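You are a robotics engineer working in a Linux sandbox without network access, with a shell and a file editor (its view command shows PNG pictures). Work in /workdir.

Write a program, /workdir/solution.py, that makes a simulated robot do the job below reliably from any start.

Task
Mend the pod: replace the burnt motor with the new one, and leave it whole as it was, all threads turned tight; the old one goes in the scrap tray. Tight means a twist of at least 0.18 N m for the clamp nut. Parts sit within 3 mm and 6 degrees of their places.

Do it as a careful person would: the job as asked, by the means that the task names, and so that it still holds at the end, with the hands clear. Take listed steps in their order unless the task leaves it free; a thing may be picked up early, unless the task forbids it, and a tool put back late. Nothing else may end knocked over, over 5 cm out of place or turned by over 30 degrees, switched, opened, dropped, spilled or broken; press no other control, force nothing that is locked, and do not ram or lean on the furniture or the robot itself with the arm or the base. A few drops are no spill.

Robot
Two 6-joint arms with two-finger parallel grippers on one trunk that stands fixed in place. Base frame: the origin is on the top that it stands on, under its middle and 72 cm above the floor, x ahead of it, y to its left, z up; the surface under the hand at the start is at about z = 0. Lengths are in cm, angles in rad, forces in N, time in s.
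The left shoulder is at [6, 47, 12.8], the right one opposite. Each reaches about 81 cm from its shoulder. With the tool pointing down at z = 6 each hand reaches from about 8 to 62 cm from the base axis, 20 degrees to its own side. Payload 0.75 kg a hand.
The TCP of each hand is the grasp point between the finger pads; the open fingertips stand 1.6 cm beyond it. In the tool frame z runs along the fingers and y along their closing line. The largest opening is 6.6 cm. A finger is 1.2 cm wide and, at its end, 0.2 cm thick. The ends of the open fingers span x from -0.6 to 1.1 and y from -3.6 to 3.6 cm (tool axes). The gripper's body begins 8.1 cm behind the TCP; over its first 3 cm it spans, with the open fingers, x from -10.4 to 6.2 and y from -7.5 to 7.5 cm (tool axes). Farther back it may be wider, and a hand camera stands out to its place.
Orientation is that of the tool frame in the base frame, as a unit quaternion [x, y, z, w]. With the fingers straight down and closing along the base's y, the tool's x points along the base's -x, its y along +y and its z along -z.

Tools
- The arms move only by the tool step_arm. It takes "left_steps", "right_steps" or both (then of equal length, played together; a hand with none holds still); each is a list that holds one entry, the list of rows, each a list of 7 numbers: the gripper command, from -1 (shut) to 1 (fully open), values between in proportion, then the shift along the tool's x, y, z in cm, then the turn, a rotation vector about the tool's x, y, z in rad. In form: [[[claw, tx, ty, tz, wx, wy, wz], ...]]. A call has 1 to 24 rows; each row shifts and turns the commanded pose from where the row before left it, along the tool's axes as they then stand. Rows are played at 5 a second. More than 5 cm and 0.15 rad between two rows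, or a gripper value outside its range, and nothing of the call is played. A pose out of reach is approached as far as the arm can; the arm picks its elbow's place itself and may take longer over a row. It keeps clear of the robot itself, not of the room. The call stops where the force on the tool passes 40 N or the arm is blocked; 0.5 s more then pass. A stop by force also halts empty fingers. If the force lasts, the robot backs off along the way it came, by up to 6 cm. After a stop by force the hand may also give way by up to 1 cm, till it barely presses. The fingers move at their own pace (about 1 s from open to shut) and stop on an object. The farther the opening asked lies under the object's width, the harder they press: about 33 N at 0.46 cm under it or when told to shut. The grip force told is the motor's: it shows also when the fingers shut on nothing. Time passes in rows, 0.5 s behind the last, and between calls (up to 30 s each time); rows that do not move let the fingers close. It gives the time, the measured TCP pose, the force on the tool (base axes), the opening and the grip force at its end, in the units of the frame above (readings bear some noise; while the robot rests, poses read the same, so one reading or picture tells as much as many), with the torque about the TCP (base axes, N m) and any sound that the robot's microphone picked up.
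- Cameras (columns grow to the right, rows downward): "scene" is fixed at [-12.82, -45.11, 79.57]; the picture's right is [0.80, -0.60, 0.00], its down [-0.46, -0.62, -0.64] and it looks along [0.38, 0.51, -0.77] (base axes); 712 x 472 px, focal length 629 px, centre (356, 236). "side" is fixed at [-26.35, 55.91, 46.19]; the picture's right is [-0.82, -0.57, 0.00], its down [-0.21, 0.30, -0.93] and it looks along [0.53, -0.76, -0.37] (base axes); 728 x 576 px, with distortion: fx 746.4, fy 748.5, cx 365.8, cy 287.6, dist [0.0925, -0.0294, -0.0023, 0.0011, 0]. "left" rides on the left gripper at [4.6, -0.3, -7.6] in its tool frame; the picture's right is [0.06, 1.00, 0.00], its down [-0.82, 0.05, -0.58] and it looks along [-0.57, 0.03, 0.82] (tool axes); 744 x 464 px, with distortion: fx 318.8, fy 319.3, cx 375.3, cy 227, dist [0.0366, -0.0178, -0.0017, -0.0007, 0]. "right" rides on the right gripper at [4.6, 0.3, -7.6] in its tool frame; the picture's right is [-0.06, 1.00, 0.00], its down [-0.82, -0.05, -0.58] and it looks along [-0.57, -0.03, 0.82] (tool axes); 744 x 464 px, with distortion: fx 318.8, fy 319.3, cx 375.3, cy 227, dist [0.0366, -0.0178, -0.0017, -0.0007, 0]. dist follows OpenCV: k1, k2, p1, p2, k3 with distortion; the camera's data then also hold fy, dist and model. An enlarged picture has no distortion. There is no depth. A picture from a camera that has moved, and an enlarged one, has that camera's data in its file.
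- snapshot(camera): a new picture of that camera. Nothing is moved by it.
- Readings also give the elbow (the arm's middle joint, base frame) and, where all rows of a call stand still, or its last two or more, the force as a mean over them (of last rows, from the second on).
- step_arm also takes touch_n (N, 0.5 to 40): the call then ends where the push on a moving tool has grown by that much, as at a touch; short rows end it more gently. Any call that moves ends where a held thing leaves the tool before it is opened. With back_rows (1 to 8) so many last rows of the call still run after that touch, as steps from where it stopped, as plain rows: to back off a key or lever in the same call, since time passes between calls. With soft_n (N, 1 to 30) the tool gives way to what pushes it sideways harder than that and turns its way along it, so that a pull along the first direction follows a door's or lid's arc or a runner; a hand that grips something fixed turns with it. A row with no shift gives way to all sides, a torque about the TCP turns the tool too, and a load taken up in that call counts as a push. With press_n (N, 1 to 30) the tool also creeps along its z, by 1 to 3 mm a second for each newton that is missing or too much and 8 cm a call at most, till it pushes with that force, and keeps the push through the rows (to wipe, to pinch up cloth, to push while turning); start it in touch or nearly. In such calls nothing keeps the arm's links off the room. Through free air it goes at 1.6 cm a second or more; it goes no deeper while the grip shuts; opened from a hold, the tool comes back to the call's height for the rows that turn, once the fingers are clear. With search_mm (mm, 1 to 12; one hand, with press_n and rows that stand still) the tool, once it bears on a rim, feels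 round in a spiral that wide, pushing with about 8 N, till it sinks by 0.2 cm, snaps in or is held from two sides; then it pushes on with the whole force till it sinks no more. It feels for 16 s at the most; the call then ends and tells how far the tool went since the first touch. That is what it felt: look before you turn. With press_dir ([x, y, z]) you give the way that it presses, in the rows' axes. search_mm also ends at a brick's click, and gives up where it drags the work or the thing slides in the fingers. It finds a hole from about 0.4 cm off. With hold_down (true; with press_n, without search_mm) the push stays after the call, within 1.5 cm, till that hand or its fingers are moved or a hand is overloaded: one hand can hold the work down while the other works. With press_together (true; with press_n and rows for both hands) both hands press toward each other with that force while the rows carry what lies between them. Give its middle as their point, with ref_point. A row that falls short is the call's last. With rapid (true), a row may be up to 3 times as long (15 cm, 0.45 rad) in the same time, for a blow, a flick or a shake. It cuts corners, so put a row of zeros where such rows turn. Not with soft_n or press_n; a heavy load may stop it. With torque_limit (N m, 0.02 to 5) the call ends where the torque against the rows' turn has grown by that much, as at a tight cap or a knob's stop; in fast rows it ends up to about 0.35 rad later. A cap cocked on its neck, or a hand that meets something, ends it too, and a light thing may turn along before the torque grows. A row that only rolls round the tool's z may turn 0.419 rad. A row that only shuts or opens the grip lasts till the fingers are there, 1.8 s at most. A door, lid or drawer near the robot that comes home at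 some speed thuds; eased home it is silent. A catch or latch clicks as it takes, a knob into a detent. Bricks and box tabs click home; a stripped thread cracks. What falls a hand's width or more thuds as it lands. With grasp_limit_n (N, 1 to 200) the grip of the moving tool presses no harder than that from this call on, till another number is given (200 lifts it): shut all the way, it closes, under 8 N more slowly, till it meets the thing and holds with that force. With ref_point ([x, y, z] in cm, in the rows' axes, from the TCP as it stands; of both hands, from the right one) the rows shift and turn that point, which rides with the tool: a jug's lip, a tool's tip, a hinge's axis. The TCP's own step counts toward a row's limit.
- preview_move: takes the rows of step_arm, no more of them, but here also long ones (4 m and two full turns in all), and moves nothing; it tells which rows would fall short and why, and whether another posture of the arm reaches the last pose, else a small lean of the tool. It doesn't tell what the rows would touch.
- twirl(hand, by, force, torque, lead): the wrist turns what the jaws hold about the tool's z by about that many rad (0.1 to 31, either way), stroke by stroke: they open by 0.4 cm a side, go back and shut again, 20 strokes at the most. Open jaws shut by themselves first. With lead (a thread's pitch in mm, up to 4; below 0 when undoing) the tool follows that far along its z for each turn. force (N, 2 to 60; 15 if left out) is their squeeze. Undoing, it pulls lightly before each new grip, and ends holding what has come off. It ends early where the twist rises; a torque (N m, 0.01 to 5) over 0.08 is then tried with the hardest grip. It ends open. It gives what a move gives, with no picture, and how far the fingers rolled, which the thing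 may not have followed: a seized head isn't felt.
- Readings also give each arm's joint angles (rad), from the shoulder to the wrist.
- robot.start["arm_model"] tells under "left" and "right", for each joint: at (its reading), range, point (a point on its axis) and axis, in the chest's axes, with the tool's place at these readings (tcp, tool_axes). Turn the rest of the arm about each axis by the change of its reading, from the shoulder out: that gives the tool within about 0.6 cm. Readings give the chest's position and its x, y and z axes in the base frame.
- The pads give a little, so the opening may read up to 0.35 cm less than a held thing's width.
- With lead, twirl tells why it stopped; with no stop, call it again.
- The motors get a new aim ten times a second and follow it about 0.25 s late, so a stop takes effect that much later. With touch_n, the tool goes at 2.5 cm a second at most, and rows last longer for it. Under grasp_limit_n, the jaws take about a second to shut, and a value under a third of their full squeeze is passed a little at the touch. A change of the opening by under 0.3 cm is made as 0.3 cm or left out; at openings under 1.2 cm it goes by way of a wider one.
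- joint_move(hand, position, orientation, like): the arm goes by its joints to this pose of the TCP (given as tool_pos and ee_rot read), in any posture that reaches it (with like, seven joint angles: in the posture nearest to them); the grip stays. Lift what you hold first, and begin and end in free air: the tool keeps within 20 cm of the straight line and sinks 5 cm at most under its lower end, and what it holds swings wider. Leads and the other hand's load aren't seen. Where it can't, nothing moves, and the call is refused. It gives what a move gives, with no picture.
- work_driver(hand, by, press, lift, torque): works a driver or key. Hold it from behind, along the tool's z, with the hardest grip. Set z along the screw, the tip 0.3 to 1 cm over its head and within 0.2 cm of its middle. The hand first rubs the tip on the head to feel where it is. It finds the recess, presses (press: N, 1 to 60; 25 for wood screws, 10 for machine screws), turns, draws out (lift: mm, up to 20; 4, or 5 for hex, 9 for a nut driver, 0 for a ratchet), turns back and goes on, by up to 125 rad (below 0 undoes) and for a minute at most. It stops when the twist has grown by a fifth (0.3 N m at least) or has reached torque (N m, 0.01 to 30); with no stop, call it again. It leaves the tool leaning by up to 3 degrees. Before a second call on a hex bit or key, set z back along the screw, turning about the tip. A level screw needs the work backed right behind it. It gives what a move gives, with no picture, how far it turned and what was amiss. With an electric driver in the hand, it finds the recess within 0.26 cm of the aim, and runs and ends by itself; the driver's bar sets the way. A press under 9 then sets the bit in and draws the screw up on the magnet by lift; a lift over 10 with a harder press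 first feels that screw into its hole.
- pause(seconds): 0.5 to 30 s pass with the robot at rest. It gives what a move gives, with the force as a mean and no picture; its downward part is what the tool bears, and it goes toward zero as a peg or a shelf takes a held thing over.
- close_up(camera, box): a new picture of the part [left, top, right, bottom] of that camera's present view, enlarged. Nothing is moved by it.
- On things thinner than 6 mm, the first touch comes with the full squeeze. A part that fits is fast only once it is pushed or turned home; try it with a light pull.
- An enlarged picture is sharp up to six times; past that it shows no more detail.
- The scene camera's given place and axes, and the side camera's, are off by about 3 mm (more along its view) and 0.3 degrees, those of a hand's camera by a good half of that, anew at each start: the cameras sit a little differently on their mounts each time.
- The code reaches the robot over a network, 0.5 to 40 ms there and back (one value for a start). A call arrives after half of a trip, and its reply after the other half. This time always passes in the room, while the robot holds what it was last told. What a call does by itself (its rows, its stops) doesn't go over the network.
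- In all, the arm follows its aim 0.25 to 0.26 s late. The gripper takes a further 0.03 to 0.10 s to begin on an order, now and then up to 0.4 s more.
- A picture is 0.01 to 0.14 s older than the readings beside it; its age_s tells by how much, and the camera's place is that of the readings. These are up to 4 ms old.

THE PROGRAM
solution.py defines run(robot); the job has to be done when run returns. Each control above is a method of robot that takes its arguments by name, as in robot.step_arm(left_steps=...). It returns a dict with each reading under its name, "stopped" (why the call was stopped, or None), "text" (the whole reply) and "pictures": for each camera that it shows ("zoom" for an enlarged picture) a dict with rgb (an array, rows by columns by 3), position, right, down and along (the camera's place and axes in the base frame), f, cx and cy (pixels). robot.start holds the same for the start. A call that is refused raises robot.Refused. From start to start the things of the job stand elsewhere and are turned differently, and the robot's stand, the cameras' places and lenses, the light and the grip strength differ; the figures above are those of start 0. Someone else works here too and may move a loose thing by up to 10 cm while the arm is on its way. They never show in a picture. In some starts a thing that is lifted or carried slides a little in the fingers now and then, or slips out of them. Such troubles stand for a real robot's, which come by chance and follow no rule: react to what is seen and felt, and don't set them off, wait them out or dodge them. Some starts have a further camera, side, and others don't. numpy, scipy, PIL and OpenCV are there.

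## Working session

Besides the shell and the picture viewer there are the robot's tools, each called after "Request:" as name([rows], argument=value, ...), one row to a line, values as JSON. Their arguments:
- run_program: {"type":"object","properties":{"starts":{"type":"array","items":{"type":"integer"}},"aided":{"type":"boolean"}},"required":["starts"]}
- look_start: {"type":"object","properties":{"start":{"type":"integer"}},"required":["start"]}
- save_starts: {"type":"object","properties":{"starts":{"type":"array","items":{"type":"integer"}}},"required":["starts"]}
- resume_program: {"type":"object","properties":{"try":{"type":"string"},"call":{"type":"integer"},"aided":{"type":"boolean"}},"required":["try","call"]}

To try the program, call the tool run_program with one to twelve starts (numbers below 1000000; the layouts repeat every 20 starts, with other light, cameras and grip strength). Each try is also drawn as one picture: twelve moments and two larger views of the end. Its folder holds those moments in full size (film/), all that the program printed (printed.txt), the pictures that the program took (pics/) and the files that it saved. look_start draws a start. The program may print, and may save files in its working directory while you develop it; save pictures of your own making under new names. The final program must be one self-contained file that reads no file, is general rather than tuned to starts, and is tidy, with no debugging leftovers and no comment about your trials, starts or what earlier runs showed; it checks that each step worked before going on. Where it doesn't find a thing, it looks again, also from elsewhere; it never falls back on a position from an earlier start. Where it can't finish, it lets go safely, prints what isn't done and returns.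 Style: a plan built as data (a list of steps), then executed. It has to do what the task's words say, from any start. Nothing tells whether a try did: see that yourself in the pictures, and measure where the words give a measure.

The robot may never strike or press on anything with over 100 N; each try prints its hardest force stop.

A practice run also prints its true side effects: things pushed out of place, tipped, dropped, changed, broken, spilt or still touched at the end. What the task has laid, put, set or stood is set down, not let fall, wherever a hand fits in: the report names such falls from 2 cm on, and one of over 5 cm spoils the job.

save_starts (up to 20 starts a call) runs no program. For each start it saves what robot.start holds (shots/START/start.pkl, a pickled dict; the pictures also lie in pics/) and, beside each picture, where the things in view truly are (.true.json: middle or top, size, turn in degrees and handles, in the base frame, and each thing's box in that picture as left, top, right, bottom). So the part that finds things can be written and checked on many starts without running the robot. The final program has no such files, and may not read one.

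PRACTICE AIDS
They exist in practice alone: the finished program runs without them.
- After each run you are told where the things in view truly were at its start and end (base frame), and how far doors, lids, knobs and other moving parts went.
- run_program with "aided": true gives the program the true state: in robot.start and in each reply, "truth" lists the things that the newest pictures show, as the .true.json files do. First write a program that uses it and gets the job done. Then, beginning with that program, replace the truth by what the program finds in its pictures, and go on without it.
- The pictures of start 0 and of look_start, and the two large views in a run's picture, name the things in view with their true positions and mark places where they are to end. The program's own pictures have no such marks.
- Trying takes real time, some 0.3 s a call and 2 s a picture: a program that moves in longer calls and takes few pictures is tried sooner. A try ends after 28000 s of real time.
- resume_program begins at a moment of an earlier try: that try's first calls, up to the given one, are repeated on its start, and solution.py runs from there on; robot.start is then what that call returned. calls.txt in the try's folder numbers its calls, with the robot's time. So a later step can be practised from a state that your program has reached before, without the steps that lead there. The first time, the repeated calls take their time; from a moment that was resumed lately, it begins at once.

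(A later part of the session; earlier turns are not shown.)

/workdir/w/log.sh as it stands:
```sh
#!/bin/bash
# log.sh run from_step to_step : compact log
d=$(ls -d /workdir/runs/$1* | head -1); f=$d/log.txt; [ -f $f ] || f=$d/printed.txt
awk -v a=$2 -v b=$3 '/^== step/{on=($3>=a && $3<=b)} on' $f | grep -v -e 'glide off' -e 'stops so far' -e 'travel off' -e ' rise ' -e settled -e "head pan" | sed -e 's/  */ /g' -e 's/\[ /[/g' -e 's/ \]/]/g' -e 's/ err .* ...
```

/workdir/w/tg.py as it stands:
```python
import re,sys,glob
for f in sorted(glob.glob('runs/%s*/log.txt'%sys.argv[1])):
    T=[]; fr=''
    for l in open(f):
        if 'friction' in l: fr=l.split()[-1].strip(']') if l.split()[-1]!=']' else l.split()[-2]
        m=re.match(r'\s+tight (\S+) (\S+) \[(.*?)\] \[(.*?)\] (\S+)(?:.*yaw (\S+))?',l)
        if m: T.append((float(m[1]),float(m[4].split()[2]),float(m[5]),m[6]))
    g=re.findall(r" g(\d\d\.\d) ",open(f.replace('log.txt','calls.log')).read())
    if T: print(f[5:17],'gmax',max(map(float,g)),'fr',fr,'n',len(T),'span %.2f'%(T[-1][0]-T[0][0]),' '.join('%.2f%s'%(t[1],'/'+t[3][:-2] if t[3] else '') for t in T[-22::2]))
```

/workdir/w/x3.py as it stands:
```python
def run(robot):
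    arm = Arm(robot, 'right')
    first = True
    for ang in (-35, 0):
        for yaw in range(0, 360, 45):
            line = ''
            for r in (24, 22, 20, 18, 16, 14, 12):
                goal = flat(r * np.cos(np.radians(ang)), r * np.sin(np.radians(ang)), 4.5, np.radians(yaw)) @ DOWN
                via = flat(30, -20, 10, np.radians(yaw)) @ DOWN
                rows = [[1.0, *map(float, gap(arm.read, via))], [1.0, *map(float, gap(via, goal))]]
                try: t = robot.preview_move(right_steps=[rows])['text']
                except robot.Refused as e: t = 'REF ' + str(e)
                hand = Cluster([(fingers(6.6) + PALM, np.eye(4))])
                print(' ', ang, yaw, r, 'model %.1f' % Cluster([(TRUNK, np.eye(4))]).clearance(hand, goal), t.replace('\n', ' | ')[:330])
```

Request:
run_program(starts=[220,221,222,231,234,236,237,245,246,248,254,258], aided=true)

```text
start 220: the program ran to its end; ended at 767 s after 620 calls; force stops 0; side effects: none; picture: runs/031_start220/film.png
truly, at the start (base frame, cm): new motor middle [19.9, -24.5, 3.1], turned 0.0 degrees; motor clamp middle [23.7, -6.0, 6.3], turned -90.0 degrees; clamp nut middle [26.5, -6.0, 6.9], turned -90.0 degrees; burnt motor middle [23.7, -6.6, 4.5], turned -90.0 degrees; scrap tray top [23.2, 13.5, 2.4], turned -90.0 degrees; scrap tray middle [23.2, 13.5, 3.2], turned -90.0 degrees; drive pod base middle [25.7, -5.9, 5.4], turned -90.0 degrees; teal work board middle [27.7, -6.0, 1.5], turned -90.0 degrees; pod leaflet middle [54.4, -6.0, 13.3], turned -90.0 degrees
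truly, at the end (base frame, cm): new motor middle [23.7, -6.6, 4.5], turned -90.0 degrees; motor clamp middle [23.8, -6.1, 6.3], turned -91.0 degrees; clamp nut middle [26.5, -6.0, 6.9], turned -119.0 degrees; burnt motor middle [23.4, 13.5, 3.5], turned -89.0 degrees; scrap tray top [23.2, 13.5, 2.4], turned -90.0 degrees; scrap tray middle [23.2, 13.5, 3.2], turned -90.0 degrees; drive pod base middle [25.7, -5.9, 5.4], turned -91.0 degrees; teal work board middle [27.7, -6.0, 1.5], turned -90.0 degrees; pod leaflet middle [54.4, -6.0, 13.3], turned -90.0 degrees
Trouble: tighten the clamp nut: the fingers have no hold of the nut
Done.

start 221: the program ran to its end; ended at 755 s after 594 calls; force stops 0; side effects: none; picture: runs/031_start221/film.png
truly, at the start (base frame, cm): new motor middle [29.9, -24.5, 3.1], turned 0.0 degrees; motor clamp middle [33.7, -6.0, 6.3], turned -90.0 degrees; clamp nut middle [36.5, -6.0, 6.9], turned -90.0 degrees; burnt motor middle [33.7, -6.6, 4.5], turned -90.0 degrees; scrap tray top [33.2, 13.5, 2.4], turned -90.0 degrees; drive pod base middle [35.7, -5.9, 5.4], turned -90.0 degrees; scrap tray middle [33.2, 13.5, 3.2], turned -90.0 degrees; teal work board middle [37.7, -6.0, 1.5], turned -90.0 degrees; pod leaflet middle [64.7, -6.3, 13.3], turned -90.0 degrees
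truly, at the end (base frame, cm): new motor middle [33.7, -6.6, 4.5], turned -90.0 degrees; motor clamp middle [33.7, -6.0, 6.3], turned -90.0 degrees; clamp nut middle [36.6, -6.0, 6.9], turned 178.0 degrees; burnt motor middle [33.4, 13.5, 3.5], turned -90.0 degrees; scrap tray top [33.2, 13.5, 2.4], turned -90.0 degrees; scrap tray middle [33.2, 13.5, 3.2], turned -90.0 degrees; drive pod base middle [35.8, -5.8, 5.4], turned -90.0 degrees; teal work board middle [37.7, -6.0, 1.5], turned -90.0 degrees
Done.

start 222: the program ran to its end; ended at 697 s after 528 calls; force stops 0; side effects: none; picture: runs/031_start222/film.png
truly, at the start (base frame, cm): new motor middle [19.9, -19.5, 3.1], turned 0.0 degrees; motor clamp middle [23.7, -1.0, 6.3], turned -90.0 degrees; clamp nut middle [26.5, -1.0, 6.9], turned -90.0 degrees; burnt motor middle [23.7, -1.6, 4.5], turned -90.0 degrees; scrap tray top [23.2, 18.5, 2.4], turned -90.0 degrees; scrap tray middle [23.2, 18.5, 3.2], turned -90.0 degrees; drive pod base middle [25.7, -0.9, 5.4], turned -90.0 degrees; teal work board middle [27.7, -1.0, 1.5], turned -90.0 degrees; pod leaflet middle [54.4, -1.0, 13.3], turned -90.0 degrees
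truly, at the end (base frame, cm): new motor middle [23.7, -1.6, 4.5], turned -90.0 degrees; motor clamp middle [23.7, -1.0, 6.3], turned -91.0 degrees; clamp nut middle [26.5, -1.0, 6.9], turned -144.0 degrees; burnt motor middle [23.3, 18.3, 3.5], turned -90.0 degrees; scrap tray top [23.2, 18.5, 2.4], turned -90.0 degrees; scrap tray middle [23.2, 18.5, 3.2], turned -90.0 degrees; drive pod base middle [25.7, -0.9, 5.4], turned -91.0 degrees; teal work board middle [27.7, -1.0, 1.5], turned -90.0 degrees; pod leaflet middle [54.4, -1.0, 13.3], turned -90.0 degrees
Done.

start 231: the program ran to its end; ended at 785 s after 637 calls; force stops 0; side effects: none; picture: runs/031_start231/film.png
truly, at the start (base frame, cm): new motor middle [24.9, -19.5, 3.1], turned 0.0 degrees; motor clamp middle [28.7, -1.0, 6.3], turned -90.0 degrees; clamp nut middle [31.5, -1.0, 6.9], turned -90.0 degrees; burnt motor middle [28.7, -1.6, 4.5], turned -90.0 degrees; scrap tray top [28.2, 18.5, 2.4], turned -90.0 degrees; scrap tray middle [28.2, 18.5, 3.2], turned -90.0 degrees; drive pod base middle [30.7, -0.8, 5.4], turned -90.0 degrees; teal work board middle [32.7, -1.0, 1.5], turned -90.0 degrees; pod leaflet middle [59.4, -1.0, 13.3], turned -90.0 degrees
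truly, at the end (base frame, cm): new motor middle [28.7, -1.6, 4.5], turned -90.0 degrees; motor clamp middle [28.7, -1.0, 6.3], turned -91.0 degrees; clamp nut middle [31.5, -1.0, 6.9], turned -141.0 degrees; burnt motor middle [28.3, 18.4, 3.5], turned -90.0 degrees; scrap tray top [28.2, 18.5, 2.4], turned -90.0 degrees; scrap tray middle [28.2, 18.5, 3.2], turned -90.0 degrees; drive pod base middle [30.7, -0.9, 5.4], turned -90.0 degrees; teal work board middle [32.7, -1.0, 1.5], turned -90.0 degrees
Done.

start 234: the program ran to its end; ended at 685 s after 534 calls; force stops 0; side effects: none; picture: runs/031_start234/film.png
truly, at the start (base frame, cm): new motor middle [19.9, -14.5, 3.1], turned 0.0 degrees; motor clamp middle [23.7, 4.0, 6.3], turned -90.0 degrees; clamp nut middle [26.5, 4.0, 6.9], turned -90.0 degrees; burnt motor middle [23.7, 3.4, 4.5], turned -90.0 degrees; scrap tray top [23.2, 23.5, 2.4], turned -90.0 degrees; scrap tray middle [23.2, 23.5, 3.2], turned -90.0 degrees; drive pod base middle [25.7, 4.1, 5.4], turned -90.0 degrees; teal work board middle [27.7, 4.0, 1.5], turned -90.0 degrees; pod leaflet middle [54.4, 4.0, 13.3], turned -90.0 degrees
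truly, at the end (base frame, cm): new motor middle [23.7, 3.4, 4.5], turned -90.0 degrees; motor clamp middle [23.8, 4.0, 6.3], turned -90.0 degrees; clamp nut middle [26.5, 4.0, 6.9], turned -141.0 degrees; burnt motor middle [23.2, 23.5, 3.5], turned -91.0 degrees; scrap tray top [23.2, 23.5, 2.4], turned -90.0 degrees; scrap tray middle [23.2, 23.5, 3.2], turned -90.0 degrees; drive pod base middle [25.7, 4.1, 5.4], turned -90.0 degrees; teal work board middle [27.7, 4.0, 1.5], turned -90.0 degrees; pod leaflet middle [54.4, 4.0, 13.3], turned -90.0 degrees
Done.

start 236: the program ran to its end; ended at 700 s after 547 calls; force stops 0; side effects: none; picture: runs/031_start236/film.png
truly, at the start (base frame, cm): new motor middle [24.9, -24.5, 3.1], turned 0.0 degrees; motor clamp middle [28.7, -6.0, 6.3], turned -90.0 degrees; clamp nut middle [31.5, -6.0, 6.9], turned -90.0 degrees; burnt motor middle [28.7, -6.6, 4.5], turned -90.0 degrees; scrap tray top [28.2, 13.5, 2.4], turned -90.0 degrees; drive pod base middle [30.7, -5.8, 5.4], turned -90.0 degrees; scrap tray middle [28.2, 13.5, 3.2], turned -90.0 degrees; teal work board middle [32.7, -6.0, 1.5], turned -90.0 degrees; pod leaflet middle [59.4, -6.0, 13.3], turned -90.0 degrees
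truly, at the end (base frame, cm): new motor middle [28.8, -6.6, 4.5], turned -90.0 degrees; motor clamp middle [28.8, -6.1, 6.3], turned -91.0 degrees; clamp nut middle [31.5, -6.0, 6.9], turned -137.0 degrees; burnt motor middle [28.4, 13.8, 3.5], turned -89.0 degrees; scrap tray top [28.2, 13.5, 2.4], turned -90.0 degrees; scrap tray middle [28.2, 13.5, 3.2], turned -90.0 degrees; drive pod base middle [30.7, -5.9, 5.4], turned -91.0 degrees; teal work board middle [32.7, -6.0, 1.5], turned -90.0 degrees; pod leaflet middle [59.4, -6.0, 13.3], turned -90.0 degrees
Done.

start 237: the program ran to its end; ended at 826 s after 654 calls; force stops 0; side effects: none; picture: runs/031_start237/film.png
truly, at the start (base frame, cm): new motor middle [29.9, -19.5, 3.1], turned 0.0 degrees; motor clamp middle [33.7, -1.0, 6.3], turned -90.0 degrees; clamp nut middle [36.5, -1.0, 6.9], turned -90.0 degrees; burnt motor middle [33.7, -1.6, 4.5], turned -90.0 degrees; scrap tray top [33.2, 18.5, 2.4], turned -90.0 degrees; scrap tray middle [33.2, 18.5, 3.2], turned -90.0 degrees; drive pod base middle [35.7, -0.9, 5.4], turned -90.0 degrees; teal work board middle [37.7, -1.0, 1.5], turned -90.0 degrees; pod leaflet middle [64.4, -1.0, 13.3], turned -90.0 degrees
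truly, at the end (base frame, cm): new motor middle [33.7, -1.6, 4.5], turned -91.0 degrees; motor clamp middle [33.6, -1.0, 6.3], turned -91.0 degrees; clamp nut middle [36.5, -1.0, 6.9], turned 136.0 degrees; burnt motor middle [33.4, 18.4, 3.5], turned -91.0 degrees; scrap tray top [33.2, 18.5, 2.4], turned -90.0 degrees; scrap tray middle [33.2, 18.5, 3.2], turned -90.0 degrees; drive pod base middle [35.7, -0.9, 5.4], turned -91.0 degrees; teal work board middle [37.7, -1.0, 1.5], turned -90.0 degrees
Trouble: screw the clamp nut on: the right hand met something
Done.

start 245: the program ran to its end; ended at 710 s after 562 calls; force stops 0; side effects: none; picture: runs/031_start245/film.png
truly, at the start (base frame, cm): new motor middle [24.9, -14.5, 3.1], turned 0.0 degrees; motor clamp middle [28.7, 4.0, 6.3], turned -90.0 degrees; clamp nut middle [31.5, 4.0, 6.9], turned -90.0 degrees; burnt motor middle [28.7, 3.4, 4.5], turned -90.0 degrees; scrap tray top [28.2, 23.5, 2.4], turned -90.0 degrees; scrap tray middle [28.2, 23.5, 3.2], turned -90.0 degrees; drive pod base middle [30.7, 4.2, 5.4], turned -90.0 degrees; teal work board middle [32.7, 4.0, 1.5], turned -90.0 degrees; pod leaflet middle [59.4, 4.0, 13.3], turned -90.0 degrees
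truly, at the end (base frame, cm): new motor middle [28.7, 3.5, 4.5], turned -90.0 degrees; motor clamp middle [28.6, 4.0, 6.3], turned -90.0 degrees; clamp nut middle [31.5, 4.1, 6.9], turned -131.0 degrees; burnt motor middle [28.3, 23.6, 3.5], turned -90.0 degrees; scrap tray top [28.2, 23.5, 2.4], turned -90.0 degrees; scrap tray middle [28.2, 23.5, 3.2], turned -90.0 degrees; drive pod base middle [30.7, 4.2, 5.4], turned -90.0 degrees; teal work board middle [32.7, 4.0, 1.5], turned -90.0 degrees
Done.

start 246: the program ran to its end; ended at 767 s after 608 calls; force stops 0; side effects: none; picture: runs/031_start246/film.png
truly, at the start (base frame, cm): new motor middle [24.9, -9.5, 3.1], turned 0.0 degrees; motor clamp middle [28.7, 9.0, 6.3], turned -90.0 degrees; clamp nut middle [31.5, 9.0, 6.9], turned -90.0 degrees; burnt motor middle [28.7, 8.4, 4.5], turned -90.0 degrees; scrap tray top [28.2, 28.5, 2.4], turned -90.0 degrees; scrap tray middle [28.2, 28.5, 3.2], turned -90.0 degrees; drive pod base middle [30.7, 9.1, 5.4], turned -90.0 degrees; teal work board middle [32.7, 9.0, 1.5], turned -90.0 degrees; pod leaflet middle [59.4, 9.0, 13.3], turned -90.0 degrees
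truly, at the end (base frame, cm): new motor middle [28.7, 8.4, 4.5], turned -90.0 degrees; motor clamp middle [28.7, 9.0, 6.3], turned -90.0 degrees; clamp nut middle [31.5, 8.9, 6.9], turned -129.0 degrees; burnt motor middle [28.3, 28.5, 3.5], turned -88.0 degrees; scrap tray top [28.2, 28.5, 2.4], turned -90.0 degrees; scrap tray middle [28.2, 28.5, 3.2], turned -90.0 degrees; drive pod base middle [30.7, 9.1, 5.4], turned -90.0 degrees; teal work board middle [32.7, 9.0, 1.5], turned -90.0 degrees; pod leaflet middle [59.4, 9.0, 13.3], turned -90.0 degrees
Done.

start 248: the program ran to its end; ended at 771 s after 612 calls; force stops 0; side effects: none; picture: runs/031_start248/film.png
truly, at the start (base frame, cm): new motor middle [19.9, -19.5, 3.1], turned 0.0 degrees; motor clamp middle [23.7, -1.0, 6.3], turned -90.0 degrees; clamp nut middle [26.5, -1.0, 6.9], turned -90.0 degrees; burnt motor middle [23.7, -1.6, 4.5], turned -90.0 degrees; scrap tray top [23.2, 18.5, 2.4], turned -90.0 degrees; drive pod base middle [25.7, -0.9, 5.4], turned -90.0 degrees; teal work board middle [27.7, -1.0, 1.5], turned -90.0 degrees; scrap tray middle [23.2, 18.5, 3.2], turned -90.0 degrees; pod leaflet middle [54.4, -1.0, 13.3], turned -90.0 degrees
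truly, at the end (base frame, cm): new motor middle [23.7, -1.6, 4.5], turned -90.0 degrees; motor clamp middle [23.7, -1.0, 6.3], turned -91.0 degrees; clamp nut middle [26.5, -1.0, 6.9], turned -143.0 degrees; burnt motor middle [23.2, 18.4, 3.5], turned -92.0 degrees; scrap tray top [23.2, 18.5, 2.4], turned -90.0 degrees; scrap tray middle [23.2, 18.5, 3.2], turned -90.0 degrees; drive pod base middle [25.7, -0.9, 5.4], turned -91.0 degrees; teal work board middle [27.7, -1.0, 1.5], turned -90.0 degrees; pod leaflet middle [54.4, -1.0, 13.3], turned -90.0 degrees
Done.

start 254: the program ran to its end; ended at 711 s after 558 calls; force stops 0; side effects: none; picture: runs/031_start254/film.png
truly, at the start (base frame, cm): new motor middle [19.9, -14.5, 3.1], turned 0.0 degrees; motor clamp middle [23.7, 4.0, 6.3], turned -90.0 degrees; clamp nut middle [26.5, 4.0, 6.9], turned -90.0 degrees; burnt motor middle [23.7, 3.4, 4.5], turned -90.0 degrees; scrap tray top [23.2, 23.5, 2.4], turned -90.0 degrees; scrap tray middle [23.2, 23.5, 3.2], turned -90.0 degrees; drive pod base middle [25.7, 4.1, 5.4], turned -90.0 degrees; teal work board middle [27.7, 4.0, 1.5], turned -90.0 degrees; pod leaflet middle [54.4, 4.0, 13.3], turned -90.0 degrees
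truly, at the end (base frame, cm): new motor middle [23.7, 3.4, 4.5], turned -91.0 degrees; motor clamp middle [23.7, 3.9, 6.3], turned -91.0 degrees; clamp nut middle [26.5, 4.0, 6.9], turned -117.0 degrees; burnt motor middle [23.2, 23.4, 3.5], turned -92.0 degrees; scrap tray top [23.2, 23.5, 2.4], turned -90.0 degrees; scrap tray middle [23.2, 23.5, 3.2], turned -90.0 degrees; drive pod base middle [25.7, 4.1, 5.4], turned -91.0 degrees; teal work board middle [27.7, 4.0, 1.5], turned -90.0 degrees; pod leaflet middle [54.4, 4.0, 13.3], turned -90.0 degrees
Done.

start 258: the program ran to its end; ended at 821 s after 680 calls; force stops 0; side effects: none; picture: runs/031_start258/film.png
truly, at the start (base frame, cm): new motor middle [29.9, -19.5, 3.1], turned 0.0 degrees; motor clamp middle [33.7, -1.0, 6.3], turned -90.0 degrees; clamp nut middle [36.5, -1.0, 6.9], turned -90.0 degrees; burnt motor middle [33.7, -1.6, 4.5], turned -90.0 degrees; scrap tray top [33.2, 18.5, 2.4], turned -90.0 degrees; drive pod base middle [35.7, -0.8, 5.4], turned -90.0 degrees; scrap tray middle [33.2, 18.5, 3.2], turned -90.0 degrees; teal work board middle [37.7, -1.0, 1.5], turned -90.0 degrees; pod leaflet middle [64.4, -1.0, 13.3], turned -90.0 degrees
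truly, at the end (base frame, cm): new motor middle [33.7, -1.5, 4.5], turned -90.0 degrees; motor clamp middle [33.7, -1.0, 6.3], turned -91.0 degrees; clamp nut middle [36.5, -1.0, 6.9], turned -161.0 degrees; burnt motor middle [33.3, 18.6, 3.5], turned -90.0 degrees; scrap tray top [33.2, 18.5, 2.4], turned -90.0 degrees; scrap tray middle [33.2, 18.5, 3.2], turned -90.0 degrees; drive pod base middle [35.7, -0.8, 5.4], turned -90.0 degrees; teal work board middle [37.7, -1.0, 1.5], turned -90.0 degrees
Trouble: tighten the clamp nut: the nut isn't tight
Done.
```

```bash
cd /workdir && python3 w/tg.py 031 | cut -c1-170; echo; w/log.sh 031_start220 7 8 150 | grep -B34 "^Trouble" | awk '/^ tight/{c++; if (c%2) next} {print}' | tail -24; echo ------; w/log.sh 031_start237 7 7 200 | grep -B8 -A8 "^Trouble"
```

```text
031_start220 gmax 33.8 fr 0.03 n 21 span 0.07 0.10/-18 0.16/-20 0.22/-23 0.27/-24 0.14/-26 0.10/-26 0.06/-26 0.11/-26 0.10/-26 0.34/-27 0.38/-29
031_start221 gmax 34.1 fr -0.01 n 10 span 0.17 0.19/-86 0.23/-87 0.26/-89 0.29/270 0.32/269
031_start222 gmax 33.8 fr 0.01 n 11 span 0.18 0.18/-45 0.19/-46 0.24/-49 0.25/-51 0.33/-52 0.38/-54
031_start231 gmax 33.9 fr 0.03 n 18 span 0.33 0.21/-43 0.25/-45 0.24/-47 0.23/-47 0.20/-48 0.20/-48 0.25/-48 0.33/-49 0.35/-51
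031_start234 gmax 33.7 fr 0.01 n 11 span 0.19 0.18/-42 0.17/-44 0.22/-46 0.27/-48 0.34/-50 0.41/-51
031_start236 gmax 33.8 fr -0.02 n 11 span 0.19 0.19/-42 0.23/-42 0.24/-43 0.31/-44 0.29/-46 0.33/-47
031_start237 gmax 33.8 fr 0.01 n 31 span 0.59 0.32/230 0.29/229 0.20/229 0.23/229 0.18/228 0.16/228 0.22/228 0.21/228 0.30/227 0.31/227 0.30/227
031_start245 gmax 33.7 fr -0.02 n 8 span 0.13 0.21/-34 0.20/-36 0.29/-38 0.39/-41
031_start246 gmax 32.8 fr 0. n 20 span 0.37 0.15/-30 0.18/-32 0.20/-34 0.27/-35 0.23/-36 0.24/-36 0.21/-37 0.24/-37 0.29/-37 0.33/-38
031_start248 gmax 33.7 fr 0.01 n 24 span 0.45 0.26/-46 0.29/-48 0.27/-50 0.32/-51 0.29/-51 0.27/-52 0.22/-52 0.24/-52 0.20/-52 0.21/-53 0.27/-53
031_start254 gmax 33.8 fr 0.05 n 10 span 0.17 0.22/-19 0.26/-21 0.26/-23 0.36/-25 0.37/-26
031_start258 gmax 33.9 fr -0.02 n 92 span 2.17 0.01/-26 0.05/-37 0.08/-48 0.13/-55 0.15/-58 0.12/-60 0.15/-62 0.22/-64 0.26/-66 0.29/-68 0.36/-70

 look p512 r 0.75/262 tcp [2.84 -0.05 6.97] yaw -129 w 3.4
 sight nut 0.90/55 pod [2.78 0.02 4.32] [-0.22 0.15 0.01] | true [2.8 0. 5.2] yaw 111.0 tilt 0
 stroke False 2.894 [-0.04 -0.02 -0.04] [1.1 4.7 -0.8] [-0.11 -0.05 0.01] 2.44
 look p525 r 0.78/266 tcp [2.89 0.12 7.22] yaw -129 w 3.44
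 sight nut 0.92/56 pod [2.77 0.02 4.22] [-0.28 0.23 0.02] | true [2.8 0. 5.1] yaw 138.0 tilt 0
 stroke False 2.885 [-0.01 0.03 -0.21] [-0.5 1.1 1.6] [-0.05 -0.17 0.06] 2.48
 look p541 r 0.76/270 tcp [2.61 -0.14 7.05] yaw -129 w 3.48
 sight nut 0.92/57 pod [2.77 0.01 4.11] [-0.26 0.09 0.01] | true [2.8 0. 5.] yaw 168.0 tilt 0
 [548 step_arm] ['stopped in row 6 (right hand): the torque grew by the amount asked; the commanded pose is now the measured one']
 stroke True 0.422 [-0.01 -0.01 0.01] [-0.3 -1.3 0.2] [-0.08 -0.08 -0.15] 2.44
== step 8 tighten the clamp nut (call 548, 692 s, real 540 s)
 friction [-0.05 0.03 -0.03]
 look p556 r 0.72/187 tcp [2.67 0.14 7.27] yaw -150 w 3.44
 sight nut 0.86/55 pod [2.76 0.06 4.1] [-0.43 -0.1 0.01] | true [2.8 0. 4.9] yaw -18.0 tilt 0
 tight -2.506 -2.493 [2.2 5.8 0.8] [0. 0.05 0.16] 2.48 true [2.8 0. 5.] yaw -19.0 tilt 0
 tight -2.466 -2.453 [2.1 6.9 -1.1] [-0.03 0.07 0.21] 2.48 true [2.8 0. 5.] yaw -21.0 tilt 0
 tight -2.429 -2.413 [0.9 3.8 -1.9] [0.04 0.01 0.22] 2.48 true [2.8 0. 5.] yaw -23.0 tilt 0
 tight -2.396 -2.373 [1. 2.4 -2.2] [0.04 -0.17 0.31] 2.48 true [2.8 0. 5.] yaw -25.0 tilt 0
 tight -2.347 -2.333 [0.8 2.2 -1.] [-0.04 -0.14 0.19] 2.48 true [2.8 0. 5.] yaw -26.0 tilt 0
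 tight -2.3 -2.293 [-0.2 -0.1 -1.5] [-0.1 -0.09 0.09] 2.48 true [2.8 0. 5.] yaw -26.0 tilt 0
 tight -2.176 -2.173 [1.2 2.9 -0.7] [0.02 0.06 0.02] 2.48 true [2.8 0. 5.] yaw -26.0 tilt 0
 tight -2.059 -2.053 [0.8 3. -0.5] [0.08 0.02 0.17] 2.44 true [2.8 0. 5.] yaw -26.0 tilt 0
 [577 step_arm] ['stopped in row 1 (right hand): the held thing left the tool; the commanded pose is now the measured one']
Trouble: tighten the clamp nut: the fingers have no hold of the nut
------
 sight nut 0.96/64 pod [2.75 -0.02 4.84] [0.64 -0.05 -174.68] | true [2.8 0. 5.5] yaw -25.0 tilt 0
 look p476 r 0.95/198 tcp [2.65 0.19 9.91] yaw 52 w 3.37
 look p486 r 0.79/258 tcp [2.95 -0.07 8.08] yaw -141 w 3.37
 sight nut 0.93/53 pod [2.78 0.01 4.78] [-0.05 0.07 -0.06] | true [2.8 0. 5.5] yaw -25.0 tilt 0
 stroke False 2.885 [-0.04 0.04 -0.01] [-0.4 0.5 5.7] [-0.21 0.11 -0.01] 2.52
 look p499 r 0.81/252 tcp [3. -0.03 7.09] yaw -141 w 3.42
 sight nut 0.90/53 pod [2.8 -0.03 4.74] [0.1 -0.05 -0.05] | true [2.9 0.1 5.5] yaw 11.0 tilt 0
 [511 step_arm] ['stopped in row 3 (right hand): the held thing left the tool; the commanded pose is now the measured one']
Trouble: screw the clamp nut on: the right hand met something
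 look p521 r 0.79/294 tcp [2.96 0.08 10.45] yaw -141 w 3.38
 look p528 r 0.78/257 tcp [2.87 0.08 8.46] yaw -140 w 3.38
 sight nut 0.93/51 pod [2.8 -0.01 4.73] [0.11 0.05 -0.14] | true [2.8 0.1 5.5] yaw 11.0 tilt 0
 stroke False 2.887 [-0.11 -0.06 0.19] [-0.4 -0.2 -5.8] [-0.11 0.03 0.05] 2.52
 look p541 r 0.76/232 tcp [2.79 0.04 7.19] yaw -140 w 3.5
 sight nut 0.87/53 pod [2.77 0.03 4.59] [-0.18 -0.09 -0.05] | true [2.8 0. 5.4] yaw 37.0 tilt 0
 stroke False 2.887 [-0.11 0.02 0.08] [-0.2 2.8 -0.8] [-0.06 -0.06 0.] 2.55
 look p548 r 0.77/239 tcp [2.85 0. 7.35] yaw -140 w 3.45
```

```bash
cd /workdir && w/log.sh 031_start258 7 8 150 | awk '/^ tight/{c++; if (c%8!=1) next} {print}' | tail -28; for f in runs/031*/log.txt; do grep "stroke True" $f | tail -3 | sed -e 's/  */ /g' -e "s#^#${f:14:3}#"; done
```

```text
 sight nut 0.87/54 pod [2.77 0.02 4.32] [-0.09 -0.01 -0.02] | true [2.8 0. 5.1] yaw 119.0 tilt 0
 [539 step_arm] ['stopped in row 23 (right hand): the torque grew by the amount asked; the commanded pose is now the measured one']
 stroke True -0.419 [-0.11 0.05 -0.45] [-4. -4.1 -6.5] [0.18 -0.2 -0.34] 2.48
== step 8 tighten the clamp nut (call 539, 693 s, real 507 s)
 friction [-0.04 0.04 0.01]
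 look p549 r 0.76/163 tcp [2.99 0.15 7.41] yaw -162 w 3.46
 sight nut 0.88/57 pod [2.71 0.06 4.22] [-0.46 0.09 0.05] | true [2.8 0. 5.1] yaw -23.0 tilt 0
 tight -2.485 -2.478 [1.9 2.6 -0.7] [0.08 -0.12 0.04] 2.48 true [2.8 0. 5.1] yaw -20.0 tilt 0
 tight -1.686 -1.678 [4.5 8.7 0.5] [-0.03 -0.01 0.03] 2.48 true [2.7 0. 5.1] yaw -65.0 tilt 0
 tight -0.962 -0.958 [6.1 9.4 0.] [-0.09 0.07 0.07] 2.48 true [2.7 0. 5.1] yaw 254.0 tilt 1
 tight -0.164 -0.158 [-0.4 0.8 -2.4] [0.21 -0.23 0.04] 2.48 true [2.7 -0.1 5.2] yaw 209.0 tilt 1
 tight 0.555 0.562 [-0.1 0.5 -7.4] [0.02 -0.05 0.01] 2.48 true [2.6 -0.1 5.2] yaw 168.0 tilt 2
 tight 1.356 1.362 [1.4 2.2 -6.4] [0.13 0.05 0.03] 2.48 true [2.5 0. 5.3] yaw 123.0 tilt 3
 tight 2.157 2.162 [4.5 6.9 -3.1] [-0.04 0.08 0.03] 2.48 true [2.6 0. 5.3] yaw 77.0 tilt 2
 look p608 r 0.80/271 tcp [2.71 -0.1 7.05] yaw -92 w 3.46
 sight nut 0.80/51 pod [2.77 -0.08 4.02] [-0.08 -0.04 0.03] | true [2.8 0. 5.] yaw 54.0 tilt 0
Trouble: tighten the clamp nut: the nut isn't tight
 look p617 r 0.79/250 tcp [2.87 0.01 9.96] yaw -92 w 3.46
 friction [0.07 -0.02 -0.02]
 look p629 r 0.70/167 tcp [2.81 -0.08 7.42] yaw -162 w 3.46
 sight nut 0.80/52 pod [2.74 0.07 4.18] [-0.07 0.02 0.03] | true [2.8 0. 5.] yaw 54.0 tilt 0
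 tight -2.196 -2.186 [-4.3 -5.3 -0.3] [0.14 -0.03 0.03] 2.48 true [2.8 0. 5.] yaw 36.0 tilt 0
 tight -1.634 -1.626 [-5.8 -7.1 2.4] [0.2 -0.04 0.02] 2.48 true [2.8 0. 5.] yaw 4.0 tilt 0
 tight -0.918 -0.906 [-4.7 -7. 1.9] [0.03 -0.14 0.05] 2.48 true [2.8 0. 5.] yaw -37.0 tilt 0
 tight -0.52 -0.506 [-4.1 -7. 0.7] [0.09 -0.11 0.12] 2.48 true [2.9 0. 5.] yaw -60.0 tilt 0
 tight -0.37 -0.346 [-5.3 -7.3 0.1] [0.13 -0.27 0.29] 2.48 true [2.9 0. 5.] yaw -68.0 tilt 0
 look p673 r 0.88/171 tcp [2.83 -0.08 6.81] yaw 72 w 3.46
 sight nut 0.82/54 pod [2.76 0.01 4.2] [0.01 -0.05 -0.04] | true [2.8 0. 4.9] yaw -71.0 tilt 0
220 stroke True 0.422 [-0.01 -0.01 0.01] [-0.3 -1.3 0.2] [-0.08 -0.08 -0.15] 2.44
221 stroke True 1.689 [ 0.1 -0.19 -0.57] [2.3 3.1 2.2] [-0.13 0.19 -0.03] 2.52
221 stroke True 1.873 [-0.06 0.09 -0.09] [ 1. -0.3 3. ] [-0.08 0.02 -0.17] 2.44
222 stroke True 0.449 [-0.08 -0.01 0.02] [0.2 3.1 2.6] [-0.24 -0.05 -0.13] 2.48
231 stroke True 0.281 [-0.02 -0.01 -0.15] [1.4 2.7 1.1] [-0.09 -0.04 -0.18] 2.48
234 stroke True 0.567 [-0.01 0.01 -0.05] [-0.6 0.3 -2.6] [-0.15 -0.08 -0.14] 2.46
236 stroke True 0.372 [-0.21 -0.05 0.02] [2.2 2.2 1.5] [-0.11 0.04 -0.24] 2.45
237 stroke True 2.007 [-0.11 -0.03 -0.13] [0.5 2. 0.7] [-0.06 0.17 -0.2 ] 2.45
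245 stroke True 0.948 [-0.19 -0.07 -0.18] [-0.1 -1.1 0.4] [-0.06 -0.11 -0.22] 2.48
246 stroke True 0.731 [0.02 0.11 0. ] [ 0.3 -0.4 0.2] [-0.01 0.03 -0.13] 2.45
248 stroke True 0.374 [0.01 0.02 0.04] [ 1.5 2.9 -0.1] [ 0.03 0.19 -0.17] 2.47
254 stroke True 0.412 [ 0.03 0.09 -0.02] [ 0.7 -1.4 5.2] [ 0.14 -0.08 -0.27] 2.45
258 stroke True -0.419 [-0.11 0.05 -0.45] [-4. -4.1 -6.5] [ 0.18 -0.2 -0.34] 2.48
```

```bash
cd /workdir && awk '/^(50[0-9]|51[0-2]) /{p=1} /^(513) /{p=0} p' runs/031_start237/calls.log | sed -e "s/\['the head.*//" -e 's/right_steps//' -e 's/step_arm//' -e 's/  */ /g' | paste - - | cut -c1-230; grep -B8 "met something" runs/031_start237/log.txt | grep glide | sed -e 's/  */ /g'; echo; awk '/^(55[0-9]|5[6-9][05]|60[05]) /{p=1; print $1; next} p{print; p=0}' runs/031_start258/calls.log | sed -e "s/\['the head.*//" -e 's/  */ /g' | paste - - | cut -c1-170
```

```text
500 {'': '3 rows g0.04 sum [-0.11 -0.16 -0.1 0.01 -0.01 0. ]'}	 t609.5 p[36.52, -0.67, 9.0] F[-0.9, -1.7, -0.3] T[-0.02, -0.06, 0.01] w3.42 g0.1 q[0.99, 0.794, 0.0, 0.799, -0.005, 1.553, -2.901] stop=None []
501 {'': '3 rows g0.04 sum [ 0.07 -0.08 0. 0. 0. 0.01]'}	 t610.6 p[36.53, -0.51, 9.5] F[-4.8, -7.1, -1.2] T[0.09, -0.13, -0.03] w3.42 g0.0 q[0.99, 0.792, 0.0, 0.782, -0.002, 1.562, -2.894] stop=None []
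502 {'': '4 rows g0.04 sum [-0.07 0.02 0.4 -0. -0. 0. ]'}	 t612.0 p[36.56, -0.48, 9.15] F[2.2, 2.8, 1.5] T[-0.15, 0.04, -0.01] w3.42 g0.1 q[0.99, 0.794, 0.0, 0.792, -0.002, 1.55, -2.894] stop=None []
503 {'': '1 rows g0.04 sum [-0.12 0.03 0.07 -0. -0.01 0. ]'}	 t612.7 p[36.47, -0.59, 8.74] F[3.1, 4.8, 1.7] T[-0.11, 0.06, 0.05] w3.42 g0.1 q[0.99, 0.794, 0.0, 0.806, -0.002, 1.543, -2.894] stop=None []
504 {'': '3 rows g0.04 sum [ 0.03 0. -0.3 -0. 0. 0. ]'}	 t613.8 p[36.43, -0.68, 8.76] F[-3.1, -5.5, -3.3] T[0.1, -0.09, 0.0] w3.42 g0.0 q[0.99, 0.794, 0.0, 0.806, -0.002, 1.548, -2.894] stop=None []
505 {'': '3 rows g0.04 sum [ 0.13 -0.04 -0.29 0. 0.01 0. ]'}	 t614.9 p[36.54, -0.49, 9.66] F[-4.6, -7.3, -0.6] T[0.09, -0.07, 0.0] w3.42 g0.1 q[0.99, 0.794, 0.0, 0.775, -0.002, 1.567, -2.894] stop=None []
506 {'': '5 rows g0.04 sum [-0.09 0.03 0.52 -0. -0. 0. ]'}	 t616.4 p[36.47, -0.61, 8.69] F[2.8, 4.7, 0.5] T[-0.12, 0.05, -0.01] w3.42 g0.1 q[0.99, 0.794, 0.0, 0.806, -0.002, 1.543, -2.894] stop=None []
507 {'': '3 rows g0.04 sum [ 0.04 -0.01 -0.34 0. 0. 0. ]'}	 t617.6 p[36.41, -0.66, 8.7] F[-2.4, -4.8, -0.7] T[0.12, -0.09, -0.05] w3.42 g0.0 q[0.99, 0.794, 0.0, 0.806, -0.002, 1.546, -2.894] stop=None []
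508 {'': '3 rows g0.04 sum [ 0.13 -0.01 -0.33 0. 0.01 -0. ]'}	 t618.7 p[36.43, -0.51, 9.29] F[-4.1, -4.4, -1.7] T[0.02, -0.07, 0.0] w3.42 g0.1 q[0.991, 0.794, 0.0, 0.787, 0.0, 1.56, -2.892] stop=None []
509 {'': '2 rows g0.04 sum [ 0.01 0.1 0.23 -0.01 0. -0. ]'}	 t619.6 p[36.54, -0.49, 9.45] F[-5.1, -7.4, -1.9] T[0.07, -0.04, 0.02] w3.42 g0.1 q[0.99, 0.794, 0.0, 0.782, 0.0, 1.562, -2.892] stop=None []
510 {'': '2 rows g-1.00 sum [0. 0. 0. 0. 0. 0.]', 'grasp_limit_n': 12}	 t621.3 p[36.71, -0.45, 9.66] F[-1.4, -2.5, 0.2] T[-0.01, 0.02, 0.01] w2.48 g9.9 q[0.99, 0.796, 0.0, 0.77, -0.003, 1.566, -2.892] stop=None []
511 {'': '3 rows g-1.00 sum [ 0.19 -0.05 -0.98 0. 0.01 0. ]'}	 t622.5 p[36.77, -0.4, 10.15] F[-0.2, 0.8, -0.3] T[-0.04, 0.03, 0.0] w1.6 g0.1 q[0.99, 0.796, 0.0, 0.754, -0.003, 1.58, -2.892] stop=stopped in row 3 (right hand): the 
512 {'': '2 rows g-0.24 sum [0. 0. 0. 0. 0. 0.]', 'grasp_limit_n': 200}	 t623.6 p[36.8, -0.41, 10.16] F[-2.9, -2.7, -1.2] T[0.1, -0.03, 0.02] w2.48 g0.1 q[0.99, 0.796, 0.0, 0.754, -0.007, 1.58, -2.892] stop=None []
 glide off [-0.02 -0.03 0.41] behind 0.01 lag [ 1. 8.2 8. -1.4 -7. 3. ] [-4.7 -6.3 -5.6]
 glide off [-0.05 -0.07 0.44] behind 0.29 lag [ 2. 8.64 16.52 -1.4 -17.96 3.05] [-2.7 -3.6 0.2]
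 glide off [-0.01 -0.02 0.42] behind 0.52 lag [ 1.99 7.08 26.04 -1.49 -25.07 3.11] [-1.7 -1.6 -0.1]

550	 t706.2 p[36.57, -0.76, 9.09] F[6.7, 9.1, 1.1] T[-0.13, 0.07, -0.03] w3.46 g0.1 q[0.988, 0.766, 0.0, 0.846, -0.003, 1.51, -2.501] stop=None []
551	 t707.1 p[36.49, -0.9, 8.82] F[7.4, 9.4, 1.4] T[-0.14, 0.09, 0.05] w3.46 g0.0 q[0.988, 0.757, 0.0, 0.871, -0.003, 1.494, -2.501] stop=None []
552	 t708.2 p[36.36, -0.8, 8.85] F[0.6, 2.3, -1.4] T[0.05, -0.14, 0.0] w2.48 g33.0 q[0.99, 0.757, 0.0, 0.871, -0.002, 1.494, -2.501] stop=None []
553	 t709.0 p[36.36, -0.8, 8.86] F[1.9, 2.6, -0.7] T[0.08, -0.12, 0.04] w2.48 g33.5 q[0.99, 0.757, 0.0, 0.871, -0.002, 1.494, -2.485] stop=None []
554	 t709.7 p[36.36, -0.8, 8.84] F[4.0, 6.7, -0.2] T[-0.07, -0.09, 0.04] w2.48 g32.6 q[0.99, 0.754, 0.0, 0.876, -0.002, 1.489, -2.386] stop=None []
555	 t710.4 p[36.36, -0.8, 8.84] F[7.5, 12.1, 0.8] T[-0.13, 0.1, 0.03] w2.48 g33.0 q[0.991, 0.754, 0.0, 0.876, -0.003, 1.489, -2.283] stop=None []
556	 t711.1 p[36.35, -0.79, 8.85] F[3.2, 6.0, -1.5] T[0.11, -0.08, 0.06] w2.48 g32.9 q[0.991, 0.754, 0.0, 0.876, -0.005, 1.489, -2.185] stop=None []
557	 t712.0 p[36.35, -0.8, 8.86] F[3.6, 8.0, 0.3] T[-0.14, 0.0, 0.04] w2.48 g33.4 q[0.99, 0.754, 0.0, 0.876, 0.0, 1.489, -2.082] stop=None []
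558	 t712.7 p[36.35, -0.8, 8.86] F[4.8, 8.4, 0.5] T[0.01, 0.04, 0.05] w2.48 g32.6 q[0.99, 0.754, 0.0, 0.878, -0.002, 1.489, -1.981] stop=None []
559	 t713.4 p[36.34, -0.79, 8.87] F[3.3, 5.9, -0.5] T[0.07, -0.07, 0.07] w2.48 g32.7 q[0.991, 0.754, 0.0, 0.878, -0.003, 1.487, -1.883] stop=None []
560	 t714.2 p[36.32, -0.78, 8.87] F[1.8, 3.4, 0.3] T[0.04, -0.04, 0.06] w2.48 g32.8 q[0.991, 0.752, 0.0, 0.878, -0.005, 1.487, -1.782] stop=None []
565	 t718.0 p[36.29, -0.79, 8.89] F[3.8, 7.1, -0.4] T[0.01, -0.11, 0.03] w2.48 g32.9 q[0.991, 0.752, 0.0, 0.878, -0.003, 1.489, -1.281] stop=None []
570	 t721.8 p[36.3, -0.78, 8.9] F[2.9, 3.7, -1.8] T[0.17, -0.23, 0.03] w2.48 g33.2 q[0.991, 0.75, 0.0, 0.878, -0.003, 1.487, -0.866] stop=None []
575	 t725.4 p[36.29, -0.78, 8.99] F[0.0, 0.7, -2.4] T[0.24, -0.31, 0.05] w2.48 g32.1 q[0.991, 0.75, 0.0, 0.878, -0.003, 1.489, -0.363] stop=None []
580	 t729.1 p[36.31, -0.81, 9.03] F[3.3, 4.2, 0.5] T[0.03, -0.13, 0.03] w2.48 g33.2 q[0.991, 0.75, 0.0, 0.878, -0.003, 1.491, 0.133] stop=None []
585	 t732.7 p[36.28, -0.82, 9.08] F[-0.1, 0.5, -7.4] T[0.02, -0.05, 0.01] w2.48 g32.4 q[0.991, 0.75, 0.0, 0.876, -0.003, 1.492, 0.555] stop=None []
590	 t736.6 p[36.16, -0.82, 9.17] F[0.9, 4.2, -7.4] T[0.01, 0.02, 0.04] w2.48 g32.7 q[0.993, 0.75, 0.0, 0.873, -0.002, 1.499, 1.058] stop=None []
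595	 t740.2 p[36.17, -0.81, 9.17] F[2.1, 3.5, -7.3] T[0.12, -0.01, 0.02] w2.48 g33.1 q[0.993, 0.749, 0.0, 0.873, 0.0, 1.497, 1.557] stop=None []
600	 t743.8 p[36.21, -0.8, 9.18] F[1.4, 3.8, -6.8] T[0.05, -0.05, 0.07] w2.48 g33.5 q[0.993, 0.749, 0.0, 0.873, 0.0, 1.496, 2.054] stop=None []
605	 t747.4 p[36.25, -0.78, 9.16] F[-1.6, -1.4, -8.8] T[0.18, -0.23, 0.02] w2.48 g32.7 q[0.991, 0.749, 0.0, 0.874, -0.002, 1.492, 2.557] stop=None []
```

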